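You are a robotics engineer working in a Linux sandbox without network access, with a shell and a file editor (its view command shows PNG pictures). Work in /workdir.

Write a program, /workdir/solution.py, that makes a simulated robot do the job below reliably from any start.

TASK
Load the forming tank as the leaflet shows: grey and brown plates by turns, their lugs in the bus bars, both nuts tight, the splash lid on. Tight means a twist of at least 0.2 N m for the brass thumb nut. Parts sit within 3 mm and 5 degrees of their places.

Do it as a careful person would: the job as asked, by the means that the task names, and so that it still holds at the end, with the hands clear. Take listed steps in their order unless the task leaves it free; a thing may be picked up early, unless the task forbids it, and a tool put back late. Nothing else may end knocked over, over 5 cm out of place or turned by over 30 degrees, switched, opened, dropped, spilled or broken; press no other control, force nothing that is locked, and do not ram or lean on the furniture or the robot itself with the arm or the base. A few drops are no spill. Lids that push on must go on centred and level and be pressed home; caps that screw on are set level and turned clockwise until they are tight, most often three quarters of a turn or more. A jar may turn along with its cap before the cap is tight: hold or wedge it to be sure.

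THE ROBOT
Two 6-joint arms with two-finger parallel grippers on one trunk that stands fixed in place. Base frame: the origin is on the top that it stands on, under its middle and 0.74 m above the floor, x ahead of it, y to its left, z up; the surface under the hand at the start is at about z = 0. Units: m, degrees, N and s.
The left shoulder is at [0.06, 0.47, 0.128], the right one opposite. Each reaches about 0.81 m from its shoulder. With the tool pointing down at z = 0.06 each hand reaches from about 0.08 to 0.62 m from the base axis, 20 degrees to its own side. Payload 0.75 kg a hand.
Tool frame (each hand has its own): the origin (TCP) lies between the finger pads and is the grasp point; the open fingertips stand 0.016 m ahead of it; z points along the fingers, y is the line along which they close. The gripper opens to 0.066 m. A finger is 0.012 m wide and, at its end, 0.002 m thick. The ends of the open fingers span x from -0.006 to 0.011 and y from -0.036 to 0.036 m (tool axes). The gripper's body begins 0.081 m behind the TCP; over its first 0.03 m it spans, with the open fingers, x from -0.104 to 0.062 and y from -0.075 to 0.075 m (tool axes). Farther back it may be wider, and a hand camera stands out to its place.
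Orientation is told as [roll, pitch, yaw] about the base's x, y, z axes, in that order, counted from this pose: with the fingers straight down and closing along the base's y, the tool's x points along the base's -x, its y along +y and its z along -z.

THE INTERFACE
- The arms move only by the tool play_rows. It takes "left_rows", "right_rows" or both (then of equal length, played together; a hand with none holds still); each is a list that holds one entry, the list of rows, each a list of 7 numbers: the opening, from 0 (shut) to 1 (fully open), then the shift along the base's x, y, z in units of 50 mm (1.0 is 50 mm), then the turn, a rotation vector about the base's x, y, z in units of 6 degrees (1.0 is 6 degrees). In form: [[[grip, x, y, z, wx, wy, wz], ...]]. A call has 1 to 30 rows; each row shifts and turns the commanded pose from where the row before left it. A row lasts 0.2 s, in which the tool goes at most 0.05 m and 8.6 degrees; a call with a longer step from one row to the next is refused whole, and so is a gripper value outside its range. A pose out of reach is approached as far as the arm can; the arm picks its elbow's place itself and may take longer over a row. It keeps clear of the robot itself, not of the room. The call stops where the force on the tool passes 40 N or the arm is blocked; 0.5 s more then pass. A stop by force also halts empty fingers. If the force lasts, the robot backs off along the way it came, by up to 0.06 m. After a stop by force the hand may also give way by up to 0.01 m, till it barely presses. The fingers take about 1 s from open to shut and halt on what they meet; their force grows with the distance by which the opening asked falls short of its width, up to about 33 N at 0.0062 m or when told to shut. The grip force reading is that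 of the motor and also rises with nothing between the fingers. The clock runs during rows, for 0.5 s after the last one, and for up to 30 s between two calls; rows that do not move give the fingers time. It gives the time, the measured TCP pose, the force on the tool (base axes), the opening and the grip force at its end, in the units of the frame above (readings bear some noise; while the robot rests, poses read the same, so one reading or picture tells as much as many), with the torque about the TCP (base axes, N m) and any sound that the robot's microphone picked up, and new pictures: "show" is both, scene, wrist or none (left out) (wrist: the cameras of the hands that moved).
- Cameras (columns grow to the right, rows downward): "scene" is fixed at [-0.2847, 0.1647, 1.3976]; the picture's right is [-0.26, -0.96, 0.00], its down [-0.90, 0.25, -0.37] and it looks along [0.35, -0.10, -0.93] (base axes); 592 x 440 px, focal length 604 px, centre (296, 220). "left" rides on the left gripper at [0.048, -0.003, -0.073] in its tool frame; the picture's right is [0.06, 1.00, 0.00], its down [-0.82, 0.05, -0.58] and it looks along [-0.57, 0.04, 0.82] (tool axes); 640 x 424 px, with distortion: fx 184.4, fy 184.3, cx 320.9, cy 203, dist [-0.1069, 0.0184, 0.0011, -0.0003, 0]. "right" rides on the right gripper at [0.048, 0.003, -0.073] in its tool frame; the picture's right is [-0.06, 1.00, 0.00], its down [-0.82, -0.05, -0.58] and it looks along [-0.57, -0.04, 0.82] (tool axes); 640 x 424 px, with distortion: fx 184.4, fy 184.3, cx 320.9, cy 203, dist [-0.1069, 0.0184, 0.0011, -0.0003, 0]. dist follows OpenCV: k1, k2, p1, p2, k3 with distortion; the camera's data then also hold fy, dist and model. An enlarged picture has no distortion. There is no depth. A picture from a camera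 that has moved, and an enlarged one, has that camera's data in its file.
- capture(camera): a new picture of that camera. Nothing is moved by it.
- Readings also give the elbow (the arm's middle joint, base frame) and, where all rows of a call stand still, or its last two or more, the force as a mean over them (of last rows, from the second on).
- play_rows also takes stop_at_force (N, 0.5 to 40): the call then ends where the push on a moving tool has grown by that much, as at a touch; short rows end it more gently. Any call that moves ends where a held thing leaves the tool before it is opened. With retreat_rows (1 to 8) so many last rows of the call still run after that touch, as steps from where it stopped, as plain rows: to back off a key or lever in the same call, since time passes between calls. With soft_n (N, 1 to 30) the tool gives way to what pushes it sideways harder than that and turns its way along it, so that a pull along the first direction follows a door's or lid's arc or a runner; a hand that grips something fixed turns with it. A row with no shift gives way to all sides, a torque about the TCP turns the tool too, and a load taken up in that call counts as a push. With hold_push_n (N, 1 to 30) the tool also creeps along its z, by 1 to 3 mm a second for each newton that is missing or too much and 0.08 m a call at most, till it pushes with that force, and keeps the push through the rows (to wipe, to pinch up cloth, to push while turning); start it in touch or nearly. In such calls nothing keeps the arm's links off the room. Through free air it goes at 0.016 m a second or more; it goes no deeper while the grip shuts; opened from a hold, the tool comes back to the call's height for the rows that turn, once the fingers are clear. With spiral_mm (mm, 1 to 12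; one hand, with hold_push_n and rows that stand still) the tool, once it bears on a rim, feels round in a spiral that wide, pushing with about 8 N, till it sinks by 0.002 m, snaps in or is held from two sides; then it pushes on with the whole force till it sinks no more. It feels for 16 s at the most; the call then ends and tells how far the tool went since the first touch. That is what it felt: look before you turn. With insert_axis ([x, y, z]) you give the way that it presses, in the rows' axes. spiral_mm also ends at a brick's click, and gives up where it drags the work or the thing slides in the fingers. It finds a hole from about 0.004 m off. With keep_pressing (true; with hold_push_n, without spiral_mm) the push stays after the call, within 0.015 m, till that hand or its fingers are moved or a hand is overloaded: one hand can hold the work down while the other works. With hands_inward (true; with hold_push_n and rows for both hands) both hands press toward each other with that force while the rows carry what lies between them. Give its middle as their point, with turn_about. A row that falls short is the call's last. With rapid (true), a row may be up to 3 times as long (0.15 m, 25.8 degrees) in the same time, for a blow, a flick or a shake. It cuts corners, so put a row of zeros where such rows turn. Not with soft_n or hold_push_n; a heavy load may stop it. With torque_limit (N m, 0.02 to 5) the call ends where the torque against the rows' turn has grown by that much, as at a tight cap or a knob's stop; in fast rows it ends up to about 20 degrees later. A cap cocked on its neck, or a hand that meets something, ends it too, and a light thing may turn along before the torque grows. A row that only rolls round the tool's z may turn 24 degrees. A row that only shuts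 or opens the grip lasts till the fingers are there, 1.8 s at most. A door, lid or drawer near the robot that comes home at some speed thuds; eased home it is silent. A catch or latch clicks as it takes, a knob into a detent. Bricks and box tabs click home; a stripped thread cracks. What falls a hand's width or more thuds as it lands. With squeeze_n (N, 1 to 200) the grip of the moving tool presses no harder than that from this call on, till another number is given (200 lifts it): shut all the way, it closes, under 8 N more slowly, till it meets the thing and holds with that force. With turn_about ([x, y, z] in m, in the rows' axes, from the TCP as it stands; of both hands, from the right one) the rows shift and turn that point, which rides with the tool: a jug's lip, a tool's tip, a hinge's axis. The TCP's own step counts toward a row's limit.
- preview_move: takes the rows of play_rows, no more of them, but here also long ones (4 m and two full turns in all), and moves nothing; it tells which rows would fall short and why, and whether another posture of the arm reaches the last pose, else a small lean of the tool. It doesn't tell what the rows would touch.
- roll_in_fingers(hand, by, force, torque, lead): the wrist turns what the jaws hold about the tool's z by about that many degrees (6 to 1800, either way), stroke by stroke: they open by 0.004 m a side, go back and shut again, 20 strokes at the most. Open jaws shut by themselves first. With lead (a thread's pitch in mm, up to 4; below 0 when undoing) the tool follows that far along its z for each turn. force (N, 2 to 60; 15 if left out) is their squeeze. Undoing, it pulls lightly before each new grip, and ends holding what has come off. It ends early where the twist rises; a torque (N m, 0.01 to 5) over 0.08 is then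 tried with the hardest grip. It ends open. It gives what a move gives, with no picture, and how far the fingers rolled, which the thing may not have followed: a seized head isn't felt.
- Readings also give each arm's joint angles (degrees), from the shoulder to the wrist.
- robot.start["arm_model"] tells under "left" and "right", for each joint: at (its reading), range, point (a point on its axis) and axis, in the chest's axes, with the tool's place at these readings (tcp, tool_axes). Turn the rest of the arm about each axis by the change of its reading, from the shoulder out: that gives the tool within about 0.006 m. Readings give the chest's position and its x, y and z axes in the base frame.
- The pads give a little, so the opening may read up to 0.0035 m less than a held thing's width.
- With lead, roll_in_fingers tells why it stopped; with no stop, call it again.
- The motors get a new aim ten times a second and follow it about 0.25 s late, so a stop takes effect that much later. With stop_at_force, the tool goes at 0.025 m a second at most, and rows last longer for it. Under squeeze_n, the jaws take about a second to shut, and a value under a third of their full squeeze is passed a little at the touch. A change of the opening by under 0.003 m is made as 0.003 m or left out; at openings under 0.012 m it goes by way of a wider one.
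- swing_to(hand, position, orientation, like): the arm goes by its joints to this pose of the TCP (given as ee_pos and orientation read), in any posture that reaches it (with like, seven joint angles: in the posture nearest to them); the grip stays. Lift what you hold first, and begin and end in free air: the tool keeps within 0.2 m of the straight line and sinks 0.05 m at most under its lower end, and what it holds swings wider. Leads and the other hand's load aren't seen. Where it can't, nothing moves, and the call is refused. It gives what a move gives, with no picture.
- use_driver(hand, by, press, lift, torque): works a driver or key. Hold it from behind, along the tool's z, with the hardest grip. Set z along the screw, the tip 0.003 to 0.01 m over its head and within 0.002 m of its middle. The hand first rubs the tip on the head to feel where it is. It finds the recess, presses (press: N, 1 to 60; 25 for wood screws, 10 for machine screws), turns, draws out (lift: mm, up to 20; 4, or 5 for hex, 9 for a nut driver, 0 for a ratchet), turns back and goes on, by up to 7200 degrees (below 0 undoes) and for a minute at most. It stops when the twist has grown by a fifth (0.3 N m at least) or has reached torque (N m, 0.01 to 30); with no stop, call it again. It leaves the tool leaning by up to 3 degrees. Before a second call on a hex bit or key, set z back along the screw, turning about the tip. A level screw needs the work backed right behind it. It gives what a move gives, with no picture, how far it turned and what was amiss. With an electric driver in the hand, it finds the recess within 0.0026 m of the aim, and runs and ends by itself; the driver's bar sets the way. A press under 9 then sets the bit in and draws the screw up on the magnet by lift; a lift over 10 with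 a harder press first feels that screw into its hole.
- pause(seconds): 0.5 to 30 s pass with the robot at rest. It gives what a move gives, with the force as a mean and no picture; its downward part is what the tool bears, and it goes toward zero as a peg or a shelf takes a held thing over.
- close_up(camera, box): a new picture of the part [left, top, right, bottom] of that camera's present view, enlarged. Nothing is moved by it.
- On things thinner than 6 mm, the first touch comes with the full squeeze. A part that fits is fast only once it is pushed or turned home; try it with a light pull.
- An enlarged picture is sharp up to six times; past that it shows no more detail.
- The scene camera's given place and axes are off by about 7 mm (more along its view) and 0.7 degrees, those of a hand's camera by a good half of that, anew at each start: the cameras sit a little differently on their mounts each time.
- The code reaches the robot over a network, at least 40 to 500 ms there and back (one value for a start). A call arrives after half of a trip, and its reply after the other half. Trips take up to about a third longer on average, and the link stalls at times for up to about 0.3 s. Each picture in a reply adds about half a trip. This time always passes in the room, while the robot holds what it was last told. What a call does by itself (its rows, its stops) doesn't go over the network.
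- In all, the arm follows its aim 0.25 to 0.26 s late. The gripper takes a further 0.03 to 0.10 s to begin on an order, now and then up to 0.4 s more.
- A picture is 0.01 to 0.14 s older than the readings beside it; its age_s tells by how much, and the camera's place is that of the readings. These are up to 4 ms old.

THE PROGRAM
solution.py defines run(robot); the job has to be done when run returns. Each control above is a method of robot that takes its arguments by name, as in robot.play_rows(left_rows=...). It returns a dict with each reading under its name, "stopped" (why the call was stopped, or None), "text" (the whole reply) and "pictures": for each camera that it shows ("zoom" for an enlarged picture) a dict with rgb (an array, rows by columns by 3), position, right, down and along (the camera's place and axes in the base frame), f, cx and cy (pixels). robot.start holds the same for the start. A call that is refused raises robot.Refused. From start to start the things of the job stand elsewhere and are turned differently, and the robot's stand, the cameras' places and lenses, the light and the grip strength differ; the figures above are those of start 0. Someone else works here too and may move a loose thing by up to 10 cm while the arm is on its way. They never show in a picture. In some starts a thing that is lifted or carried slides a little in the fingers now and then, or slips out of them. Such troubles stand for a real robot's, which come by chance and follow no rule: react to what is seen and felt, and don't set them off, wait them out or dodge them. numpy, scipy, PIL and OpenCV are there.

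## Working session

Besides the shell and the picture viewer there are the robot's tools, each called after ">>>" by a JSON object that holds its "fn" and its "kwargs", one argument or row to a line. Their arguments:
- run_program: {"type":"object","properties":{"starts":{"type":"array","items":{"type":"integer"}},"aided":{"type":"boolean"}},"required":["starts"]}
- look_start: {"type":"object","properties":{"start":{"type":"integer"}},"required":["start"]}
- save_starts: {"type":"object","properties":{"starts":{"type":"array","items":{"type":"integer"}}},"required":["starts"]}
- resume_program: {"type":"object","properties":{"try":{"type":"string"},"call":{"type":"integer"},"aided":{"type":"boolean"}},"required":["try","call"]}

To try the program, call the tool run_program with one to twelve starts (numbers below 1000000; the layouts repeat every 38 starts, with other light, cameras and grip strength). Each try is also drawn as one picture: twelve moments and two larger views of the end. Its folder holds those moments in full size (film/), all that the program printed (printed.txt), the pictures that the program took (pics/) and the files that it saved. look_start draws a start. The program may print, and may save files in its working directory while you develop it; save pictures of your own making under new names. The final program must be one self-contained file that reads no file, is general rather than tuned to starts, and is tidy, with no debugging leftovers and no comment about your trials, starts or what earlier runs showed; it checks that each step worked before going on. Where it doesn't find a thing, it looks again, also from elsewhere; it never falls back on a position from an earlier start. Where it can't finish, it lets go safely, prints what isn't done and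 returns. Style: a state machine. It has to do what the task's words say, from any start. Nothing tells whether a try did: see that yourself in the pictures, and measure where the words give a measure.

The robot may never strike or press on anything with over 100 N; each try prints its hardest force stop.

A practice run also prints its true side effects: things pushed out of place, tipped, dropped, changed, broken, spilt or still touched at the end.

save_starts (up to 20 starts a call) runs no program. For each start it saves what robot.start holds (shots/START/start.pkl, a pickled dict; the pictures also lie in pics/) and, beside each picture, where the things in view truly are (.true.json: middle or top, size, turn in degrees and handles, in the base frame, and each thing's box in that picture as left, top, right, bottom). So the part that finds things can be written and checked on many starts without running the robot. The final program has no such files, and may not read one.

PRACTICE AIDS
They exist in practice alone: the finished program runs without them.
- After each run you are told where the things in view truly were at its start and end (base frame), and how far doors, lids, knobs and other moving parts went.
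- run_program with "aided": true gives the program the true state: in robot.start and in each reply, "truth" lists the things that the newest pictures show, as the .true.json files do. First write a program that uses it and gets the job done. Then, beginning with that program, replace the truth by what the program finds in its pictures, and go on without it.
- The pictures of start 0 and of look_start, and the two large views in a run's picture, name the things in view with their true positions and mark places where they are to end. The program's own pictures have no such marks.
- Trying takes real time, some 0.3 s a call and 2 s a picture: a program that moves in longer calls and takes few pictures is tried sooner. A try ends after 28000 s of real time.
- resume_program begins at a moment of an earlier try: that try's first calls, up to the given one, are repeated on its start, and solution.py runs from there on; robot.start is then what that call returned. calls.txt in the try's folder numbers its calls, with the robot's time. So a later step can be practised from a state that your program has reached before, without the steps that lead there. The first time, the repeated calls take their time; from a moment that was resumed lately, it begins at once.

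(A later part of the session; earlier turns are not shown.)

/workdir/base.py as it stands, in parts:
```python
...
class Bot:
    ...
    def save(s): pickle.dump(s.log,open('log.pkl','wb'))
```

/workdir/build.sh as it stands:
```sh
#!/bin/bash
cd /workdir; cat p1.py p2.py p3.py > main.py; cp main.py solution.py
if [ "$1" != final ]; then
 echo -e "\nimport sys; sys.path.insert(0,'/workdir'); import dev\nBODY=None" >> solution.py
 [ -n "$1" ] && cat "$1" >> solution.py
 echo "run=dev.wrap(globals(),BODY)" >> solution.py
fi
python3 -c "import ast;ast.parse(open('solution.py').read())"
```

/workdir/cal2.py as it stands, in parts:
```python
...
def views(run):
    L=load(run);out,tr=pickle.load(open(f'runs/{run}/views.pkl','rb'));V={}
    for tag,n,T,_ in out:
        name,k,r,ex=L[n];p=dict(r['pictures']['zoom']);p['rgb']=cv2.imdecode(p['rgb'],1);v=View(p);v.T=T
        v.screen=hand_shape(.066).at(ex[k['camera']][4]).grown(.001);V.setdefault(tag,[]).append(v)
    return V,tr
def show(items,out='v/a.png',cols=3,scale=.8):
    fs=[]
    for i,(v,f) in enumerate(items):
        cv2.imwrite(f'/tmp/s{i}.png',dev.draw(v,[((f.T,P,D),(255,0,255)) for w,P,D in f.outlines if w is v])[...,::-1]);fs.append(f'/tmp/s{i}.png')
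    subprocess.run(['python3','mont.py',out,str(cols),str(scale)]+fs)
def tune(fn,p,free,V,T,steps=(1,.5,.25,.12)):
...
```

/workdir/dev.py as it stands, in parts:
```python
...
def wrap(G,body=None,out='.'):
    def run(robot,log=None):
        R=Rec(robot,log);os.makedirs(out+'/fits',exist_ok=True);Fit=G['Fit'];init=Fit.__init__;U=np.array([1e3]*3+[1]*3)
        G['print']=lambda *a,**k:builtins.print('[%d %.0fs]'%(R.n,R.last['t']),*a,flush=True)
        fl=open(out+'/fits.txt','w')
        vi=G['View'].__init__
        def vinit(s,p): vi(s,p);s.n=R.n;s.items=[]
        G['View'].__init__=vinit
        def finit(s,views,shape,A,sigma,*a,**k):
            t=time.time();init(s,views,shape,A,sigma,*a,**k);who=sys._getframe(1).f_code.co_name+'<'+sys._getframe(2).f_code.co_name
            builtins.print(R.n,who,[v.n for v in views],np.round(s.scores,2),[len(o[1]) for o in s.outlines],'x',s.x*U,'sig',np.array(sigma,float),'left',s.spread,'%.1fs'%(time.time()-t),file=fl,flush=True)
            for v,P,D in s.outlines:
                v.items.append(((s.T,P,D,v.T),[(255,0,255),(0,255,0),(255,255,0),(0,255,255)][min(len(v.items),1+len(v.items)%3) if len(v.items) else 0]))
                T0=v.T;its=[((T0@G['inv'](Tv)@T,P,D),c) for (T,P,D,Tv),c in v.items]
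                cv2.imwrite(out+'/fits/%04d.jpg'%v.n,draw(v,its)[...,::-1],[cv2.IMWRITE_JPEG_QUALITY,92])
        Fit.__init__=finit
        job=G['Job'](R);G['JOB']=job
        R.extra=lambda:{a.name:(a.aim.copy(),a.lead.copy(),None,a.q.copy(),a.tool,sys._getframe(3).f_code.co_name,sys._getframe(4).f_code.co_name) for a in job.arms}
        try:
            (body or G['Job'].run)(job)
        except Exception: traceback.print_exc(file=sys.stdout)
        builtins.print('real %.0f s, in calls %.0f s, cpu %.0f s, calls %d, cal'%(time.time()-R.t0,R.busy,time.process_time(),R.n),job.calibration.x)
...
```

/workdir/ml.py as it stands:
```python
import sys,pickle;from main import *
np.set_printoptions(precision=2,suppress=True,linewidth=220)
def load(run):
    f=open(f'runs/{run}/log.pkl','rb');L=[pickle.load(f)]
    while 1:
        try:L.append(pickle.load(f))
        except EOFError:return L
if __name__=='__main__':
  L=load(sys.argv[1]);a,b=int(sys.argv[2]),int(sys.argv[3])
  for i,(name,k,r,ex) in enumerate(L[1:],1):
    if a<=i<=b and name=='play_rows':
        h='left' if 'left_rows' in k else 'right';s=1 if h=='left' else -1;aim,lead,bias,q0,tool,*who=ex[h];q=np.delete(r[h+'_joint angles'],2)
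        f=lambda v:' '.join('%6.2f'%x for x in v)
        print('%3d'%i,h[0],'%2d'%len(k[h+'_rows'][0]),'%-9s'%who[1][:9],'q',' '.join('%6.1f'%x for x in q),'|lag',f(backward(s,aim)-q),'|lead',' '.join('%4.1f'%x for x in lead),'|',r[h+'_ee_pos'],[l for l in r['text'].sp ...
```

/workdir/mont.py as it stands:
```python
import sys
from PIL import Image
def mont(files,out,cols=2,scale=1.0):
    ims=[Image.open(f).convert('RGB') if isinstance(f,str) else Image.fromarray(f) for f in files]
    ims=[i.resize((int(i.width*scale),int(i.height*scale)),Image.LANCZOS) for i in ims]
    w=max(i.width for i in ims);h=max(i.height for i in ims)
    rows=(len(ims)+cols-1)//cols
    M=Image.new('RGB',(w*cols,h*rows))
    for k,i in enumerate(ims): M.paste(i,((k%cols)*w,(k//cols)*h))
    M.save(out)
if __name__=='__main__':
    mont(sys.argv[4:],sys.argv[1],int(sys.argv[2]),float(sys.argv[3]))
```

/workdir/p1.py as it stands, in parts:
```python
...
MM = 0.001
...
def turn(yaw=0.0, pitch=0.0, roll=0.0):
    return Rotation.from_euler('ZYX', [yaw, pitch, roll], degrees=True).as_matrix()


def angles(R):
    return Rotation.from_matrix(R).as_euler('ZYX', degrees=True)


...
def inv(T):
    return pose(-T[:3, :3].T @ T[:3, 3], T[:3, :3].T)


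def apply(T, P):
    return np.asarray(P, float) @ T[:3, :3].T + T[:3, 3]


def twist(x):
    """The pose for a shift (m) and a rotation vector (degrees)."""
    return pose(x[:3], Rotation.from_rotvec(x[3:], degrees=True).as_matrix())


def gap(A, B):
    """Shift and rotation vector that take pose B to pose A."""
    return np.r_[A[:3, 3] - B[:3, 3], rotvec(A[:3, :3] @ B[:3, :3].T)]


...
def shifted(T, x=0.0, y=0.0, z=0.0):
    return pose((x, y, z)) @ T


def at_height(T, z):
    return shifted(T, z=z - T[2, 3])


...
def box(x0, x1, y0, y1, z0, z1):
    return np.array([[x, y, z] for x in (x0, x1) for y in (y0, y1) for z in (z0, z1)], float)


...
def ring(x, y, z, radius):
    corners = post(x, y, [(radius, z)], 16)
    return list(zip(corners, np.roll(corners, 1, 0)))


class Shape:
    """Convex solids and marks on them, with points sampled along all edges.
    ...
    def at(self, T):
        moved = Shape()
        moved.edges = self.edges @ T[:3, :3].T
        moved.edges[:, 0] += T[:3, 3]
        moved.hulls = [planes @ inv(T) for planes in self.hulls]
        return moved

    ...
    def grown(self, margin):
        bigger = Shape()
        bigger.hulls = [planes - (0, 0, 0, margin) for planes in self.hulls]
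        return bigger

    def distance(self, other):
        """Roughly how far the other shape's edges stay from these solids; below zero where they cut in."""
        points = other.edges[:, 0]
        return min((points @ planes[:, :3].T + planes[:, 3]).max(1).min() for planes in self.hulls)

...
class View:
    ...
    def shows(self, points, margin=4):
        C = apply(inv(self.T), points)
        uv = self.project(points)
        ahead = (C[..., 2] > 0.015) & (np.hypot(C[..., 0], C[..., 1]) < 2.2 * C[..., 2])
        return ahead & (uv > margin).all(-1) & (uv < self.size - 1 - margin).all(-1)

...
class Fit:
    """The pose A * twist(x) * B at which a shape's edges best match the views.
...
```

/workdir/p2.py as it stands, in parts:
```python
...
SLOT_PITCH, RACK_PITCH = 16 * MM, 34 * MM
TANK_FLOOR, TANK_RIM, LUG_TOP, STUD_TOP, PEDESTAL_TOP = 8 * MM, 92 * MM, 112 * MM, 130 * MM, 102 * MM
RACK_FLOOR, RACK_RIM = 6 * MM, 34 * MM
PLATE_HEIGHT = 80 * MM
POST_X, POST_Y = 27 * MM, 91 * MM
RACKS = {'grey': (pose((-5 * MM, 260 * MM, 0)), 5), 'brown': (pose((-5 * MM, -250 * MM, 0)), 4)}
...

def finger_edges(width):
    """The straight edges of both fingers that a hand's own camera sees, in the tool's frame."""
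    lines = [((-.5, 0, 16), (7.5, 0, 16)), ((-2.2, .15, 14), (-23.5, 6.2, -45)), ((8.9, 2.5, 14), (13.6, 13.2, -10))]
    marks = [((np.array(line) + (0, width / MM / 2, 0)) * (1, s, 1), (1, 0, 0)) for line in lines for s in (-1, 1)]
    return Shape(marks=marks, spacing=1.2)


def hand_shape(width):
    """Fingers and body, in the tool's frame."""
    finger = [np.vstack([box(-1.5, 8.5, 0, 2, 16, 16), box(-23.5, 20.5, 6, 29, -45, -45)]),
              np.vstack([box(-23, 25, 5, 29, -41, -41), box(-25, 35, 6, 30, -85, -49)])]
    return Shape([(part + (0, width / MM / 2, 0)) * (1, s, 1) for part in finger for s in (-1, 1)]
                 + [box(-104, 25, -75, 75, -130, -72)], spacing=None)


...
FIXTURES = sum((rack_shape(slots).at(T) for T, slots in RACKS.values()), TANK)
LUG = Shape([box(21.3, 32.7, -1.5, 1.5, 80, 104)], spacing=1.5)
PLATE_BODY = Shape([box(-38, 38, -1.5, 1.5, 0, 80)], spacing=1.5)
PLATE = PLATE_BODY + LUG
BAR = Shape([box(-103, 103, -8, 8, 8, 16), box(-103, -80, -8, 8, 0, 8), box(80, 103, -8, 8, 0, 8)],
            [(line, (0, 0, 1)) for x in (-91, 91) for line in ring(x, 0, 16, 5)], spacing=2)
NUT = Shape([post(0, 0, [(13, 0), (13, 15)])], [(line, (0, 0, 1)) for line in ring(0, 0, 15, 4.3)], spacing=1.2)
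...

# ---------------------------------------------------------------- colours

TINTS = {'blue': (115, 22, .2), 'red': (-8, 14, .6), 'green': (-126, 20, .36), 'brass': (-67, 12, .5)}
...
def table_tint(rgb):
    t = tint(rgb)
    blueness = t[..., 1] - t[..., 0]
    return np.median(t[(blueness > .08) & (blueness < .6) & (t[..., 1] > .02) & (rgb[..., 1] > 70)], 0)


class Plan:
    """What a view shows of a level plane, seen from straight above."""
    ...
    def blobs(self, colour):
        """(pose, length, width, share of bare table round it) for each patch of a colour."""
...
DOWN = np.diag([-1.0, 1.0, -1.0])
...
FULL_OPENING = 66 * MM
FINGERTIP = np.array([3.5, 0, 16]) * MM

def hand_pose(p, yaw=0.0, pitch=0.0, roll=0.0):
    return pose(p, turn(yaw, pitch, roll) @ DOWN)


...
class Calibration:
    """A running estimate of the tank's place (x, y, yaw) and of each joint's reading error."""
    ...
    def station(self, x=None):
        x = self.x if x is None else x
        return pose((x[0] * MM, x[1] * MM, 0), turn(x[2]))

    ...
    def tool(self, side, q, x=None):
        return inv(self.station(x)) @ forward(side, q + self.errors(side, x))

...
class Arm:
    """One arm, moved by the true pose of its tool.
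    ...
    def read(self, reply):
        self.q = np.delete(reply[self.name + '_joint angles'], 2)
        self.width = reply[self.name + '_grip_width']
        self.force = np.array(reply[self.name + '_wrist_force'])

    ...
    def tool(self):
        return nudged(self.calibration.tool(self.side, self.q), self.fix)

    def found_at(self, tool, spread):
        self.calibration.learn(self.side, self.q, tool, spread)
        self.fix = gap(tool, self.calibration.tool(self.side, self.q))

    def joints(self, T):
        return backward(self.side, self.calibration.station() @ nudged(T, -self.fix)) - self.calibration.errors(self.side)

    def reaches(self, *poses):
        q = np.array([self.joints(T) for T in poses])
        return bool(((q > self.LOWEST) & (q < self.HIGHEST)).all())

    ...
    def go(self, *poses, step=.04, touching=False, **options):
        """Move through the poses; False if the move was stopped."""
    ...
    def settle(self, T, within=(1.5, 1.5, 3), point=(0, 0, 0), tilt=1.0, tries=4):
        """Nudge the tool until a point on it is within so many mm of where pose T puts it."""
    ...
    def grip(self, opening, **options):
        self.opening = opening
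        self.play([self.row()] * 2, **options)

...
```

View /workdir/v/bar.png

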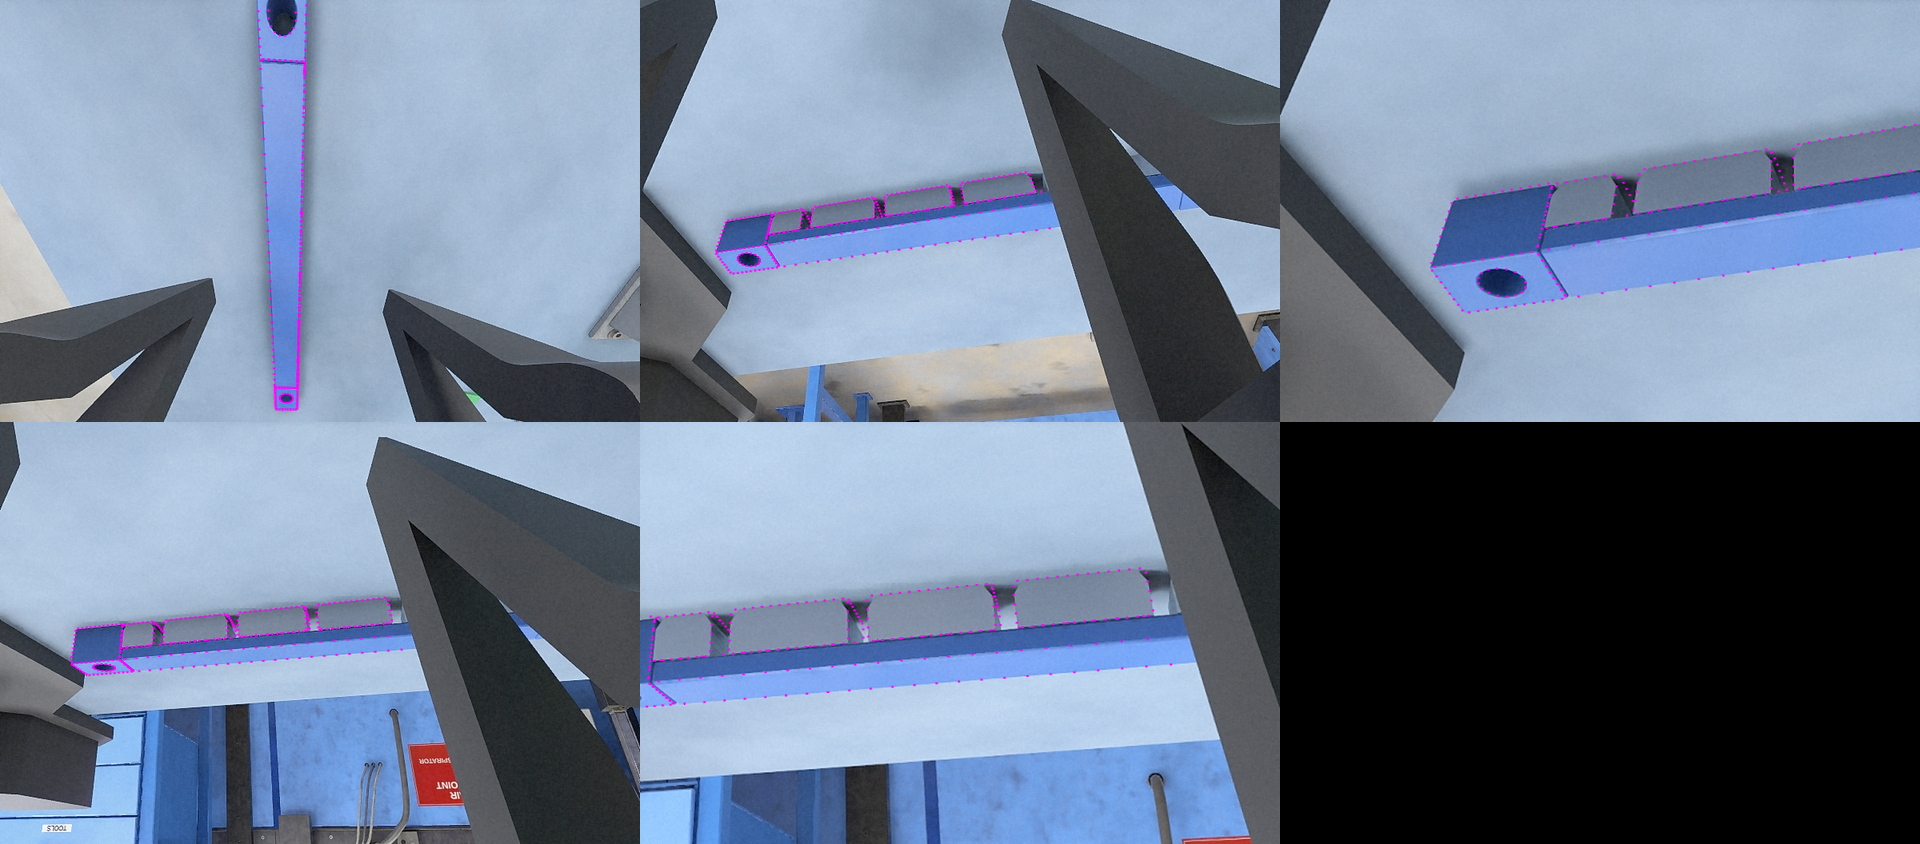

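View /workdir/v/lid.png

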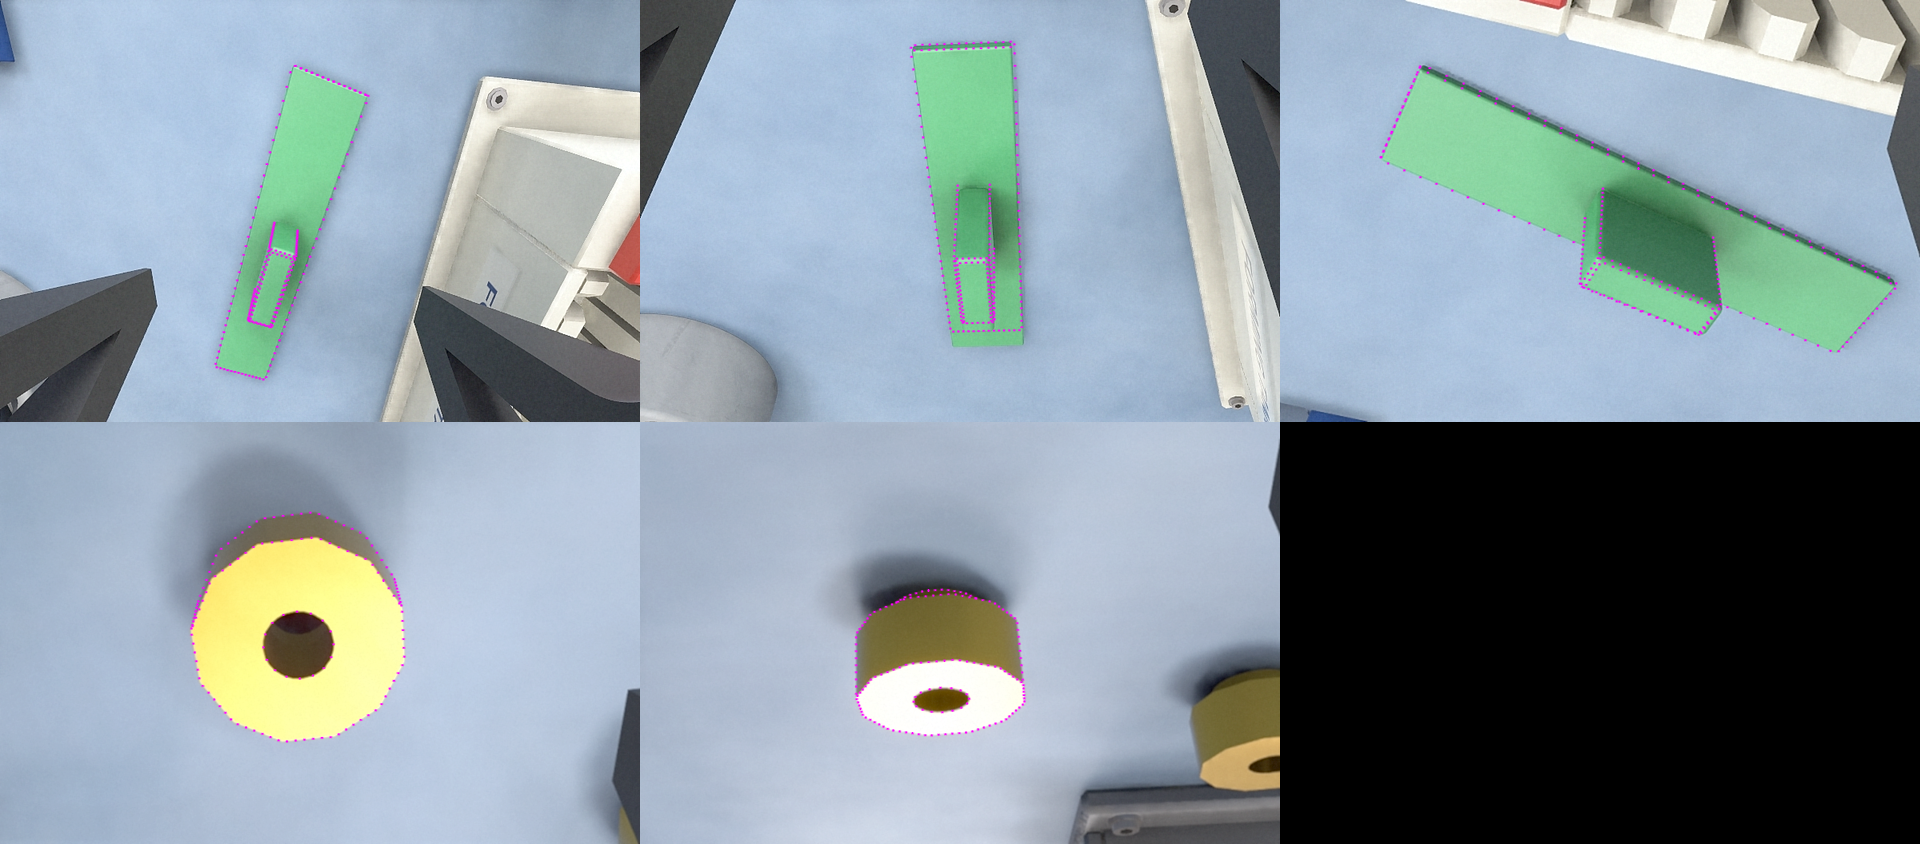

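```bash
cd /workdir && cat > c5.py <<'E'
from cal2 import *
V,tr=views('011_start0');vs=V['lid']
def lid(p): return Shape([box(-81,81,-16.5,16.5,0,p['t']),box(-p['a'],p['a'],-p['b'],p['b'],p['t'],p['H'])],spacing=2)
T=shifted(tr['splash lid'],-.008,-.009,0)
p,fs=tune(lid,dict(a=19.5,b=5.7,t=4,H=39.6),'a b t H'.split(),vs,T,(.5,.25,.12));show(list(zip(vs,fs)),'v/a.png',3,1)
E
python3 c5.py
```

```text
0.5 0.802 {'a': 19.0, 'b': 5.7, 't': 5.0, 'H': 40.1}
0.25 0.821 {'a': 19.25, 'b': 5.7, 't': 5.5, 'H': 40.1}
0.12 0.828 {'a': 19.25, 'b': 5.82, 't': 5.5, 'H': 39.98}
0.84 [-1.23  2.19 -0.53 -0.59 -0.17  1.06]
0.79 [ 4.64 -0.05  0.05  0.16 -0.07  1.1 ]
0.85 [ 0.21 -2.53 -1.05 -0.8  -0.97  1.05]
```

View /workdir/v/a.png

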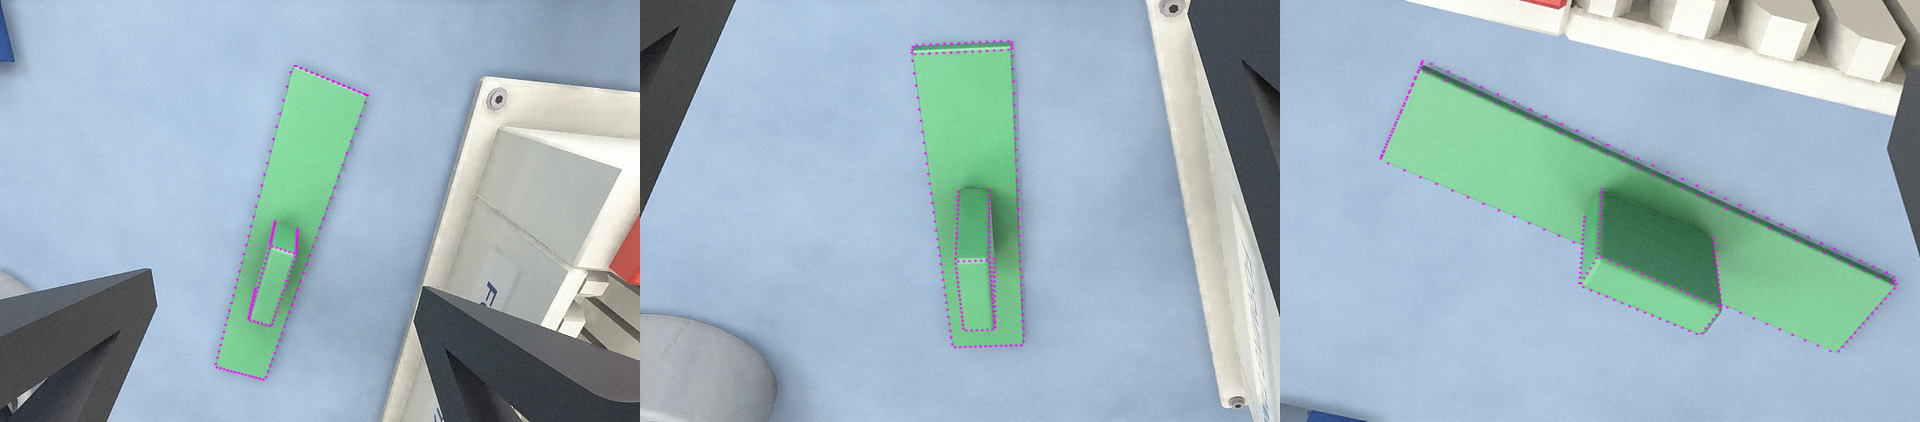

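```bash
cd /workdir && cp p3.py old/p3_v1.py && python3 - <<'E'
s=open('p2.py').read()
a=s.index("BAR = Shape(");b=s.index("# ---------------------------------------------------------------- colours")
s=s[:a]+'''NUT = Shape([post(0, 0, [(12.8, 4), (12.8, 15)], 24), post(0, 0, [(8.5, 0), (8.5, 4)], 16)],
            [(line, (0, 0, 1)) for line in ring(0, 0, 15, 4.3)], spacing=1.5)
LID = Shape([box(-81, 81, -16.5, 16.5, 0, 4), box(-19.4, 19.4, -5.8, 5.8, 4, 39.7)], spacing=2)
ROBOT = Shape([post(0, 0, [(46, 0), (46, 40), (35, 90)]), post(0, 0, [(30, 90), (30, 400)])]
              + [post(60, y, [(100, 0), (100, 15), (70, 80), (70, 170)]) for y in (-470, 470)])


'''+s[b:]
s=s.replace('''def finger_edges(width):''','''def bar_shape(lugs):
    """Two end blocks with holes, and between them a comb with a gap for each lug."""
    xs = [-80, *(32 * k - 16 * (lugs - 1) + d for k in range(lugs) for d in (-2.2, 2.2)), 80]
    teeth = [box(a, b, -8, 8, .3, 11) for a, b in zip(xs[::2], xs[1::2])]
    return Shape([box(-103, -80, -8, 8, 0, 16), box(80, 103, -8, 8, 0, 16), box(-80, 80, -8, 8, 11, 16)] + teeth,
                 [(line, (0, 0, 1)) for x in (-91, 91) for line in ring(x, 0, 16, 4.8)], spacing=2)


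def finger_edges(width):''')
s=s.replace('''def hand_shape(width):
    """Fingers and body, in the tool's frame."""
''','''def hand_shape(width, camera=False):
    """Fingers and body, in the tool's frame."""
''')
s=s.replace('''    return Shape([(part + (0, width / MM / 2, 0)) * (1, s, 1) for part in finger for s in (-1, 1)]
                 + [box(-104, 25, -75, 75, -130, -72)], spacing=None)''','''    solids = [(part + (0, width / MM / 2, 0)) * (1, s, 1) for part in finger for s in (-1, 1)]
    if camera:
        return Shape(solids + [box(-104, 62, -75, 75, -200, -81), box(30, 80, -25, 25, -110, -60)], spacing=None)
    return Shape(solids + [box(-104, 25, -75, 75, -130, -72)], spacing=None)''')
s=s.replace("FINGERTIP = np.array([3.5, 0, 16]) * MM","PINCH = np.array([0, 0, 12]) * MM")
s=s.replace("PLATE_HEIGHT = 80 * MM\n","BAR_TOP, BLOCK_TOP, LID_SEAT, NUT_TOP = 118 * MM, 99 * MM, 91 * MM, 133 * MM\nABOVE_ALL = 146 * MM\n")
open('p2.py','w').write(s)
E
cat > p3.py <<'E'


# ---------------------------------------------------------------- the parts and their places

class Trouble(Exception):
    """A step did not work."""


class Place:
    """Where a part goes: its pose there, and the heights at which it has to pass a narrow opening."""

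    def __init__(self, name, colour, T, mouths):
        self.name, self.colour, self.T, self.mouths = name, colour, T, mouths
        self.part = None
        self.done = False


def leaflet_places():
    """In the leaflet's order. Slots count from the left; grey lugs go to the blue side, brown ones to the red."""
    places = [Place(f'{colour} plate in slot {slot}', colour, pose((0, (5 - slot) * SLOT_PITCH, TANK_FLOOR), turn(yaw)),
                    [TANK_RIM])
              for colour, yaw, slots in (('grey', 0, (9, 7, 5, 3, 1)), ('brown', 180, (2, 4, 6, 8))) for slot in slots]
    sides = ('blue', 1), ('red', -1)
    places += [Place(f'{colour} bar', colour, pose((s * POST_X, 0, PEDESTAL_TOP), turn(90)), [STUD_TOP])
               for colour, s in sides]
    places += [Place(f'nut on the {colour} bar', 'brass', pose((s * POST_X, s * POST_Y, BAR_TOP)), [STUD_TOP])
               for colour, s in sides]
    return places + [Place('splash lid', 'green', pose((0, 0, LID_SEAT), turn(90)), [NUT_TOP, BLOCK_TOP])]


class Part:
    """A part has the pose T while it rests (None if that is not known), and in_hand while an arm holds it.

    Each kind is pinched across its own y axis. It gives, in mm: its thickness there, the fingers' opening to
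    take it and to let it go, and how closely it has to be lined up along the tank's x and y.
    """
    turns = (0, 180)

    def __init__(self, colour, shape, T=None):
        self.colour, self.shape, self.T = colour, shape, T
        self.name = f'{colour} {type(self).__name__.lower()}'
        self.holder = self.in_hand = None
        self.loose = T is None

    def pose(self):
        return self.holder.tool @ self.in_hand if self.holder else self.T

    def bounds(self, margin):
        points = self.shape.edges[:, 0]
        return box(*np.c_[points.min(0) - margin, points.max(0) + margin].ravel())


class Plate(Part):
    thickness, taking, leaving, within = 3, 14, 8, (1, 1.6)
    play, turns = (2, 1, 2.5, 2, 2.5, 1), (0,)

    def grips(self, arm, goal):
        """(cost, the hand's yaw and tilt, the pinch's offset from the goal in mm) for each way to hold it."""
        return [(.3 * tilt + .1 * abs(ahead), 0, tilt, (ahead + 3, 0, 68))
                for tilt in (0, 10, 20, 28, 36) for ahead in (0, 8, 16)]


class Bar(Part):
    thickness, taking, leaving, within = 16, 40, 28, (.8, .8)
    play, length, width, top = (3, 1, 2.5, 2, 2.5, 1), 206, 16, 16

    def grips(self, arm, goal):
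        return [(.2 * tilt + .3 * aside, -90 * arm.side, tilt, (0, arm.side * aside, 8 + tilt / 12))
                for tilt in (0, 10, 20, 28) for aside in (0, 20, 40)]


class Nut(Part):
    thickness, taking, leaving, within = 25, 44, 36, (.8, .8)
    play, length, width, top = (2, 1, 2, 2, 2, .1), 26, 26, 13
    turns = range(0, 360, 30)

    def grips(self, arm, goal):
        return [(.5 * tilt + .05 * abs(swing), swing - 60 * arm.side, tilt, (0, 0, 9.5))
                for tilt in (0, 15, 25, 33, 40) for swing in (0, -30, 30)]


class Lid(Part):
    thickness, taking, leaving, within = 12, 32, 20, (1, .8)
    play, length, width, top = (3, 1, 2.5, 2, 2.5, 1), 162, 33, 4

    def grips(self, arm, goal):
        return [(.2 * tilt + .5 * (height - 26), -90 * arm.side, tilt, (0, 0, height))
                for tilt in (0, 10, 20, 28) for height in (26, 31, 35)]


class Move:
    """An arm takes a part to a place; grasp is the tool's pose in the part's frame, turned by `spin` at first."""

    def __init__(self, cost, arm, part, place, grasp, spin):
        self.cost, self.arm, self.part, self.place, self.grasp, self.spin = cost, arm, part, place, grasp, spin


# ---------------------------------------------------------------- the job

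class Job:
    def __init__(self, robot):
        self.robot = robot
        self.calibration = Calibration()
        self.arms = [Arm(robot, name, self.calibration) for name in ('left', 'right')]
        self.parts = [Bar('blue', bar_shape(5)), Bar('red', bar_shape(4)), Lid('green', LID),
                      Nut('brass', NUT), Nut('brass', NUT)]
        self.places = leaflet_places()
        self.move = None

    # ------------------------------------------------------------ seeing

    def other(self, arm):
        return self.arms[arm is self.arms[0]]

    def scenery(self, without=None, loose=True):
        resting = [p for p in self.parts
                   if p.T is not None and not p.holder and p is not without and (loose or not p.loose)]
        return sum((p.shape.at(p.T) for p in resting), FIXTURES)

    def hands(self):
        return sum((hand_shape(arm.width).at(arm.tool).grown(1 * MM) for arm in self.arms), Shape())

    def look(self, arm, points=None, without=None):
        """Take a picture, and correct the hand's pose by the fixtures in it."""
        view = arm.view(points)
        view.screen = sum((p.shape.at(p.pose()).grown(1.5 * MM) for p in self.parts if p.holder), self.hands())
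        pivot = pose(arm.tool[:3, 3])
        doubt = self.calibration.doubt(arm.side, arm.q) + (1, 1, 1.5, .3, .3, .3)
        fit = Fit([view], self.scenery(without, loose=False), pivot, doubt, inv(pivot))
        if fit.score > .4:
            arm.found_at(inv(fit.T) @ arm.tool, fit.spread)
            view.T = arm.tool @ arm.mount
        return view

    def measure(self, part, views, sigma, about=(0, 0, 0), T=None):
        for view in views:
            view.screen = self.scenery(part) + self.hands()
        T = part.pose() if T is None else T
        return Fit(views, part.shape, T @ pose(about), sigma, inv(pose(about)))

    def spot(self, colour, view, arm):
        """Note where the view shows the loose parts of a colour, and return those that it shows."""
        parts = [p for p in self.parts if p.colour == colour and p.loose and not p.holder]
        fits = []
        for part in parts[:1]:
            for T, length, width, bare in Plan(view, arm.table, part.top * MM).blobs(colour):
                missing = part.length - length / MM
                if bare > .4 and -25 < missing < .55 * part.length and width / MM < part.width + 25:
                    view.screen = FIXTURES + self.hands()
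                    fits.append(Fit([view], part.shape, T, (4 + max(missing, 0) / 2, 4, 3, .7, .7, 2.5)))
        seen = []
        for fit in sorted((f for f in fits if f.score > .5), key=lambda f: -f.score)[:len(parts)]:
            part = min((p for p in parts if p not in seen),
                       key=lambda p: .04 if p.T is None else np.linalg.norm(gap(p.T, fit.T)[:2]))
            part.T = fit.T
            seen.append(part)
        return seen

    def watch(self, part, region):
        """Measure with both hands' cameras how a part sits in the fingers."""
        arm = part.holder
        views = [self.look(arm, region), self.look(self.other(arm), region)]
        fit = self.measure(part, views, part.play, apply(inv(part.in_hand), PINCH))
        if fit.score < .35:
            raise Trouble(f'the {part.name} is not seen in the hand')
        part.in_hand = inv(arm.tool) @ fit.T

    # ------------------------------------------------------------ planning

    def obstacles(self, without):
        return self.scenery(without) + ROBOT.at(inv(self.calibration.station()))

    def headroom(self, part, T, grasp, opening):
        """How far above its pose T the part must stay for the hand to keep clear of the things around."""
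        around, hand = self.obstacles(part), hand_shape(opening * MM, camera=True)
        for lift in np.arange(0, 40, 2) * MM:
            if hand.at(shifted(T @ grasp, z=lift)).distance(around) > 1.5 * MM:
                break
        return lift

    def way_in(self, part, place, arm):
        """The part's poses from the clear air down to the place's first opening."""
        near = at_height(place.T, place.mouths[0] + 10 * MM)
        if not isinstance(part, Plate):
            return [at_height(near, ABOVE_ALL), near]
        over = at_height(near, LUG_TOP + 10 * MM)
        gate = shifted(over, y=arm.side * 66 * MM - over[1, 3], z=ABOVE_ALL - over[2, 3])
        return [over, near] if in_tank(part.pose()) else [gate, over, near]

    def plan(self, part, place, arms=None):
        """The best Move that takes the part from where it rests to the place, or None."""
        moves = []
        for arm in arms or self.arms:
            for cost, yaw, tilt, offset in part.grips(arm, place.T):
                hand = hand_pose((0, 0, 0), yaw, -tilt)
                grasp = inv(place.T) @ shifted(hand, *(place.T[:3, 3] + np.array(offset) * MM - apply(hand, PINCH)))
                way = [T @ grasp for T in self.way_in(part, place, arm)]
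                if not arm.reaches(place.T @ grasp, *way):
                    continue
                strain = max(0, 50 - arm.joints(way[-1])[2]) * .3
                for spin in part.turns:
                    T = part.T @ pose(R=turn(spin))
                    if arm.reaches(T @ grasp, shifted(T @ grasp, z=.05)):
                        roll = max(0, abs(arm.joints(T @ grasp)[5]) - 60) * .02
                        moves.append(Move(cost + strain + roll, arm, part, place, grasp, spin))
        best = None
        for move in sorted(moves, key=lambda m: m.cost):
            if best and move.cost >= best.cost:
                break
            T = part.T @ pose(R=turn(move.spin))
            move.cost += 3 * self.headroom(part, T, move.grasp, self.opening_for(part)) / MM
            move.cost += self.headroom(part, place.T, move.grasp, part.leaving) / MM * (.4 if isinstance(part, Plate) else 3)
            if move.cost < (best.cost if best else 40):
                best = move
        return best

    @staticmethod
    def opening_for(part):
        return part.leaving + 2 if in_tank(part.T) else part.taking

    def plan_relay(self, part, place):
        """A Move to a free slot from which the other arm can take the plate on."""
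        options, start = [], part.T
        for via in self.places:
            if via.colour == place.colour and via is not place and via.part is None:
                first = self.plan(part, via)
                part.T = via.T
                second = first and self.plan(part, place, [self.other(first.arm)])
                part.T = start
                if second:
                    options.append((first.cost + second.cost, first))
        return min(options, key=lambda o: o[0])[1] if options else None

    # ------------------------------------------------------------ moving

    def travel(self, arm, *poses, height=ABOVE_ALL):
        """Rise clear of everything, cross to above the first pose and go on through the poses."""
        points = np.vstack([[(0, 0, 20 * MM)]] + [apply(p.in_hand, p.bounds(0)) for p in self.parts if p.holder is arm])
        rise, cross = [shifted(T, z=max(0, height - apply(T, points)[:, 2].min())) for T in (arm.tool, poses[0])]
        way = [rise, cross, *poses]
        way = [T for T, before in zip(way, [arm.tool] + way) if np.abs(gap(T, before) / Calibration.UNIT).max() > 3]
        if way and not arm.go(*way):
            raise Trouble(f'the {arm.name} arm was stopped on its way')

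    def stand_by(self, arm):
        post = hand_pose((0, arm.side * .29, .2), -90 * arm.side)
        if np.abs(gap(arm.tool, post) / Calibration.UNIT).max() > 20:
            self.travel(arm, post)
        if arm.opening < FULL_OPENING:
            arm.grip(FULL_OPENING)

    def line_up(self, part, goal):
        """Bring the held part to a pose by sight."""
        arm, within = part.holder, np.array([*part.within, 3])
        region = apply(goal, part.bounds(25 * MM))
        for _ in range(7):
            self.watch(part, region)
            miss = gap(part.pose(), goal) / Calibration.UNIT
            print('miss', miss.round(1))
            if (abs(miss[:3]) < within).all() and abs(miss[3:]).max() < part.askew:
                return
            arm.settle(goal @ inv(part.in_hand), within * .7, part.in_hand[:3, 3], part.askew * .7)
            print('settled', (gap(part.pose(), goal) / Calibration.UNIT).round(1))
        raise Trouble(f'the {part.name} cannot be lined up')

    def lower(self, part, goal, z):
        """Lower the held part to a height, and tell whether it got there."""
        moved = part.holder.go(at_height(goal, z) @ inv(part.in_hand), step=.007, touching=True)
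        print('lower', z, (gap(part.pose(), at_height(goal, z)) / Calibration.UNIT).round(1), part.holder.force)
        return moved and part.pose()[2, 3] < z + 7 * MM

    # ------------------------------------------------------------ states: each returns the next one

    def find_tank(self):
        for arm in self.arms:
            arm.go(at_height(arm.tool, .3), hand_pose((.29, arm.side * .15, .3)))
        for arm in self.arms:
            view = arm.view()
            arm.table = table_tint(view.rgb)
            fingers = Fit([view], finger_edges(arm.width), arm.tool, (3.5, 3.5, 3.5, .3, .3, .3))
            arm.mount = inv(fingers.T) @ view.T
            view.T = arm.tool @ arm.mount
            view.screen = self.hands()
            strength, tank = Plan(view, arm.table, PEDESTAL_TOP).tank()
            top = pose((0, 0, PEDESTAL_TOP))
            fit = Fit([view], FIXTURES, tank @ top, (5, 5, 10, 3, 3, 2), inv(top), search=3000)
            if fit.score < .35:
                raise Trouble('the tank is not found')
            arm.found_at(inv(fit.T) @ arm.tool, fit.spread)
        return self.find_parts

    def find_parts(self):
        for arm, (colour, (rack, slots)) in zip(self.arms, RACKS.items()):
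            self.stand_by(arm)
            plates = [Plate(colour, PLATE_BODY, rack @ pose((0, (k - (slots - 1) / 2) * RACK_PITCH, RACK_FLOOR)))
                      for k in range(slots)]
            self.parts += plates
            view = self.look(arm)
            for loose in TINTS:
                self.spot(loose, view, arm)
            view = self.look(arm, apply(rack, box(-50, 50, -90, 90, 0, 115) * MM))
            for plate in plates:
                plate.T = self.measure(plate, [view], (.7, 1, .5, 2, .5, .7)).T
            for plate in plates:
                ways = [plate.T, plate.T @ pose(R=turn(180))]
                view.screen = self.scenery() + self.hands()
                scores = [Fit([view], LUG, T, (.3, .3, .3, .3, .2, .2), search=0).score for T in ways]
                print(colour, np.round(scores, 2))
                plate.T, plate.shape = ways[int(np.argmax(scores))], PLATE
        return self.choose

    def choose(self):
        place = next((p for p in self.places if not p.done), None)
        if place is None:
            return self.finish
        if place.part:
            if isinstance(place.part, Nut):
                return self.tighten
            place.done = True
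            return self.choose
        taken = [p.part for p in self.places if p.done]
        parts = [p for p in self.parts if p.colour == place.colour and p not in taken and p.T is not None]
        if not parts:
            return self.search
        moves = [m for m in (self.plan(p, place) for p in parts) if m]
        moves = moves or [m for m in (self.plan_relay(p, place) for p in parts[:2]) if m]
        if not moves:
            raise Trouble(f'no grip leads to the {place.name}')
        self.move = m = min(moves, key=lambda m: m.cost)
        print('MOVE', m.arm.name, m.part.name, '->', m.place.name, round(m.cost, 1), angles((m.place.T @ m.grasp)[:3, :3] @ DOWN).round(), m.spin)
        return self.fetch

    def search(self):
        colour = next(p for p in self.places if not p.done).colour
        for x, y, yaw in ((0, .29, -90), (0, .42, -90), (-.15, .25, -120), (.06, .33, -20)):
            for arm in self.arms[::1 if colour == 'blue' else -1]:
                self.travel(arm, hand_pose((x, arm.side * y, .22), arm.side * yaw))
                if self.spot(colour, self.look(arm), arm):
                    return self.choose
        raise Trouble(f'no {colour} part is found')

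    def fetch(self):
        arm, part, grasp = self.move.arm, self.move.part, self.move.grasp
        self.stand_by(self.other(arm))
        expected = part.T @ pose(R=turn(self.move.spin))
        arm.opening = max(self.opening_for(part), 40 * part.loose) * MM
        self.travel(arm, shifted(expected @ grasp, z=48 * MM))
        if part.loose:
            if part not in self.spot(part.colour, self.look(arm), arm):
                part.T = None
                return self.choose
            if np.linalg.norm(gap(part.T, expected)[:2]) > 20 * MM:
                return self.choose
        else:
            view = self.look(arm, apply(part.T, part.bounds(0) + box(-10, 10, -70, 70, 0, 0) * MM))
            part.T = self.measure(part, [view], (.7, 1, .5, 1.5, .5, .7)).T
        period = 360 / len(part.turns) if not isinstance(part, Nut) else 1
        yaw = angles(expected[:3, :3])[0]
        yaw += wrap(angles(part.T[:3, :3])[0] - yaw, period)
        pinch = apply(grasp, PINCH)
        part.T = part.T @ pose(R=turn(yaw - angles(part.T[:3, :3])[0]))
        pick = pose(apply(part.T, pinch), turn(yaw)) @ pose(-pinch) @ grasp
        arm.opening = self.opening_for(part) * MM
        arm.settle(shifted(pick, z=22 * MM), (2, 2, 6), PINCH, 2)
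        arm.go(shifted(pick, z=2 * MM), step=.012)
        arm.settle(pick, (1.5, 1.5, 1.8), PINCH, 1.5)
        arm.grip(0)
        print('grip', arm.width, (gap(arm.tool, pick) / Calibration.UNIT).round(1))
        part.in_hand, part.holder = pinched(inv(arm.tool) @ part.T), arm
        for place in self.places:
            if place.part is part:
                place.part = None
        return self.carry

    def carry(self):
        arm, part, place = self.move.arm, self.move.part, self.move.place
        way = [T @ inv(part.in_hand) for T in self.way_in(part, place, arm)]
        if isinstance(part, Plate):
            height = LUG_TOP + 10 * MM if in_tank(part.T) else ABOVE_ALL
            arm.go(at_height(part.pose(), height if in_tank(part.T) else 50 * MM) @ inv(part.in_hand), step=.015, touching=True)
            self.travel(arm, *way, height=height)
        elif isinstance(part, Bar) and part.loose:
            free = np.array([-.04, arm.side * .2, arm.tool[2, 3]])
            start = pose(.6 * arm.tool[:3, 3] + .4 * free, arm.tool[:3, :3])
            free[2] = way[0][2, 3]
            self.travel(arm, at_height(start, free[2]), pose(free, way[0][:3, :3]), *way)
        else:
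            self.travel(arm, *way)
        print('carried', arm.width)
        return self.insert

    def insert(self):
        arm, part, place = self.move.arm, self.move.part, self.move.place
        for mouth in place.mouths:
            for attempt in range(5):
                self.line_up(part, at_height(place.T, mouth + 5 * MM))
                if self.lower(part, place.T, mouth - 10 * MM):
                    break
                arm.go(at_height(place.T, mouth + 6 * MM) @ inv(part.in_hand), step=.01)
            else:
                raise Trouble(f'the {part.name} does not go in')
        end = place.T[2, 3] + self.headroom(part, place.T, inv(part.in_hand), part.leaving)
        if not isinstance(part, Nut):
            self.lower(part, place.T, end - 1 * MM)
        self.watch(part, apply(part.pose(), part.bounds(25 * MM)))
        print('before release', (gap(part.pose(), place.T) / Calibration.UNIT).round(1), end)
        return self.release

    def release(self):
        arm, part, place = self.move.arm, self.move.part, self.move.place
        arm.grip(part.leaving * MM)
        part.holder, part.T, part.loose = None, place.T, False
        arm.go(shifted(arm.tool, z=40 * MM), step=.015, touching=True)
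        arm.opening = FULL_OPENING
        self.travel(arm, shifted(arm.tool, z=10 * MM))
        view = self.look(arm, apply(part.T, part.bounds(25 * MM)), without=part)
        fit = self.measure(part, [view], (1, 1, 4, 1, 1.5, 1))
        print('CHECK', round(fit.score, 2), (gap(fit.T, place.T) / Calibration.UNIT).round(1))
        place.part = part
        return self.choose

    def tighten(self):
        return None

    def finish(self):
        for arm in self.arms:
            self.stand_by(arm)

    def run(self, state=None):
        state = state or self.find_tank
        while state:
            state = state()


Plate.askew, Bar.askew, Nut.askew, Lid.askew = 1.2, .6, 1.5, 1


def in_tank(T):
    return abs(T[0, 3]) < .05 and abs(T[1, 3]) < .11


def pinched(in_hand):
    """A part's pose in the hand once the fingers have drawn it flat into their middle."""
    normal = in_hand[:3, 1] * np.sign(in_hand[1, 1])
    T = pose(PINCH) @ twist(np.r_[0, 0, 0, np.degrees(np.cross(normal, (0, 1, 0)))]) @ pose(-PINCH) @ in_hand
    return shifted(T, y=-T[1, 3])


def run(robot):
    Job(robot).run()
E
python3 - <<'E'
s=open('/workdir/dev.py').read()
s=s.replace('''        try:
            (body or G['Job'].run)(job)''','''        def save(name):
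            for a in job.arms: a.robot=None
            job.robot=None
            import cloud;cloud.dump(job,G,out+'/ck/%04d_%s.pkl'%(R.n,name))
            job.robot=R
            for a in job.arms: a.robot=R
        os.makedirs(out+'/ck',exist_ok=True)
        def hook(name):
            f=getattr(G['Job'],name)
            def g(s,*a,**k): save(name);return f(s,*a,**k)
            g.__name__=name;setattr(G['Job'],name,g)
        for n in ('choose','tighten','insert','recover'):
            if hasattr(G['Job'],n): hook(n)
        try:
            (body or G['Job'].run)(job)''')
s=s.replace("        job=G['Job'](R);G['JOB']=job\n","""        if G.get('CK'):
            import cloud;job=cloud.load(G,G['CK']);job.robot=R
            for a in job.arms: a.robot=R
        else: job=G['Job'](R)
        G['JOB']=job
""")
open('/workdir/dev.py','w').write(s)
open('/workdir/cloud.py','w').write('''import pickle,types
def dump(o,G,path):
    class P(pickle.Pickler):
        def persistent_id(s,x):
            if isinstance(x,type) and G.get(x.__name__) is x and x.__module__ not in('builtins',) and not x.__module__.startswith(('scipy','numpy')): return x.__name__
            if isinstance(x,types.MethodType): return 'None'
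    with open(path,'wb') as f: P(f).dump(o)
def load(G,path):
    class U(pickle.Unpickler):
        def persistent_load(s,n): return G.get(n)
    return U(open(path,'rb')).load()
''')
E
cat > b2.py <<'E'
def BODY(job):
    job.find_tank();job.find_parts()
    for p in job.parts: print(p.name,None if p.T is None else (job.calibration.station()@p.T)[:3,3].round(3))
    for p in job.places[:9]: p.done=True
    job.places[11],job.places[12]=job.places[12],job.places[11]
    job.run(job.choose)
E
./build.sh b2.py
```

```text
(no output)
```

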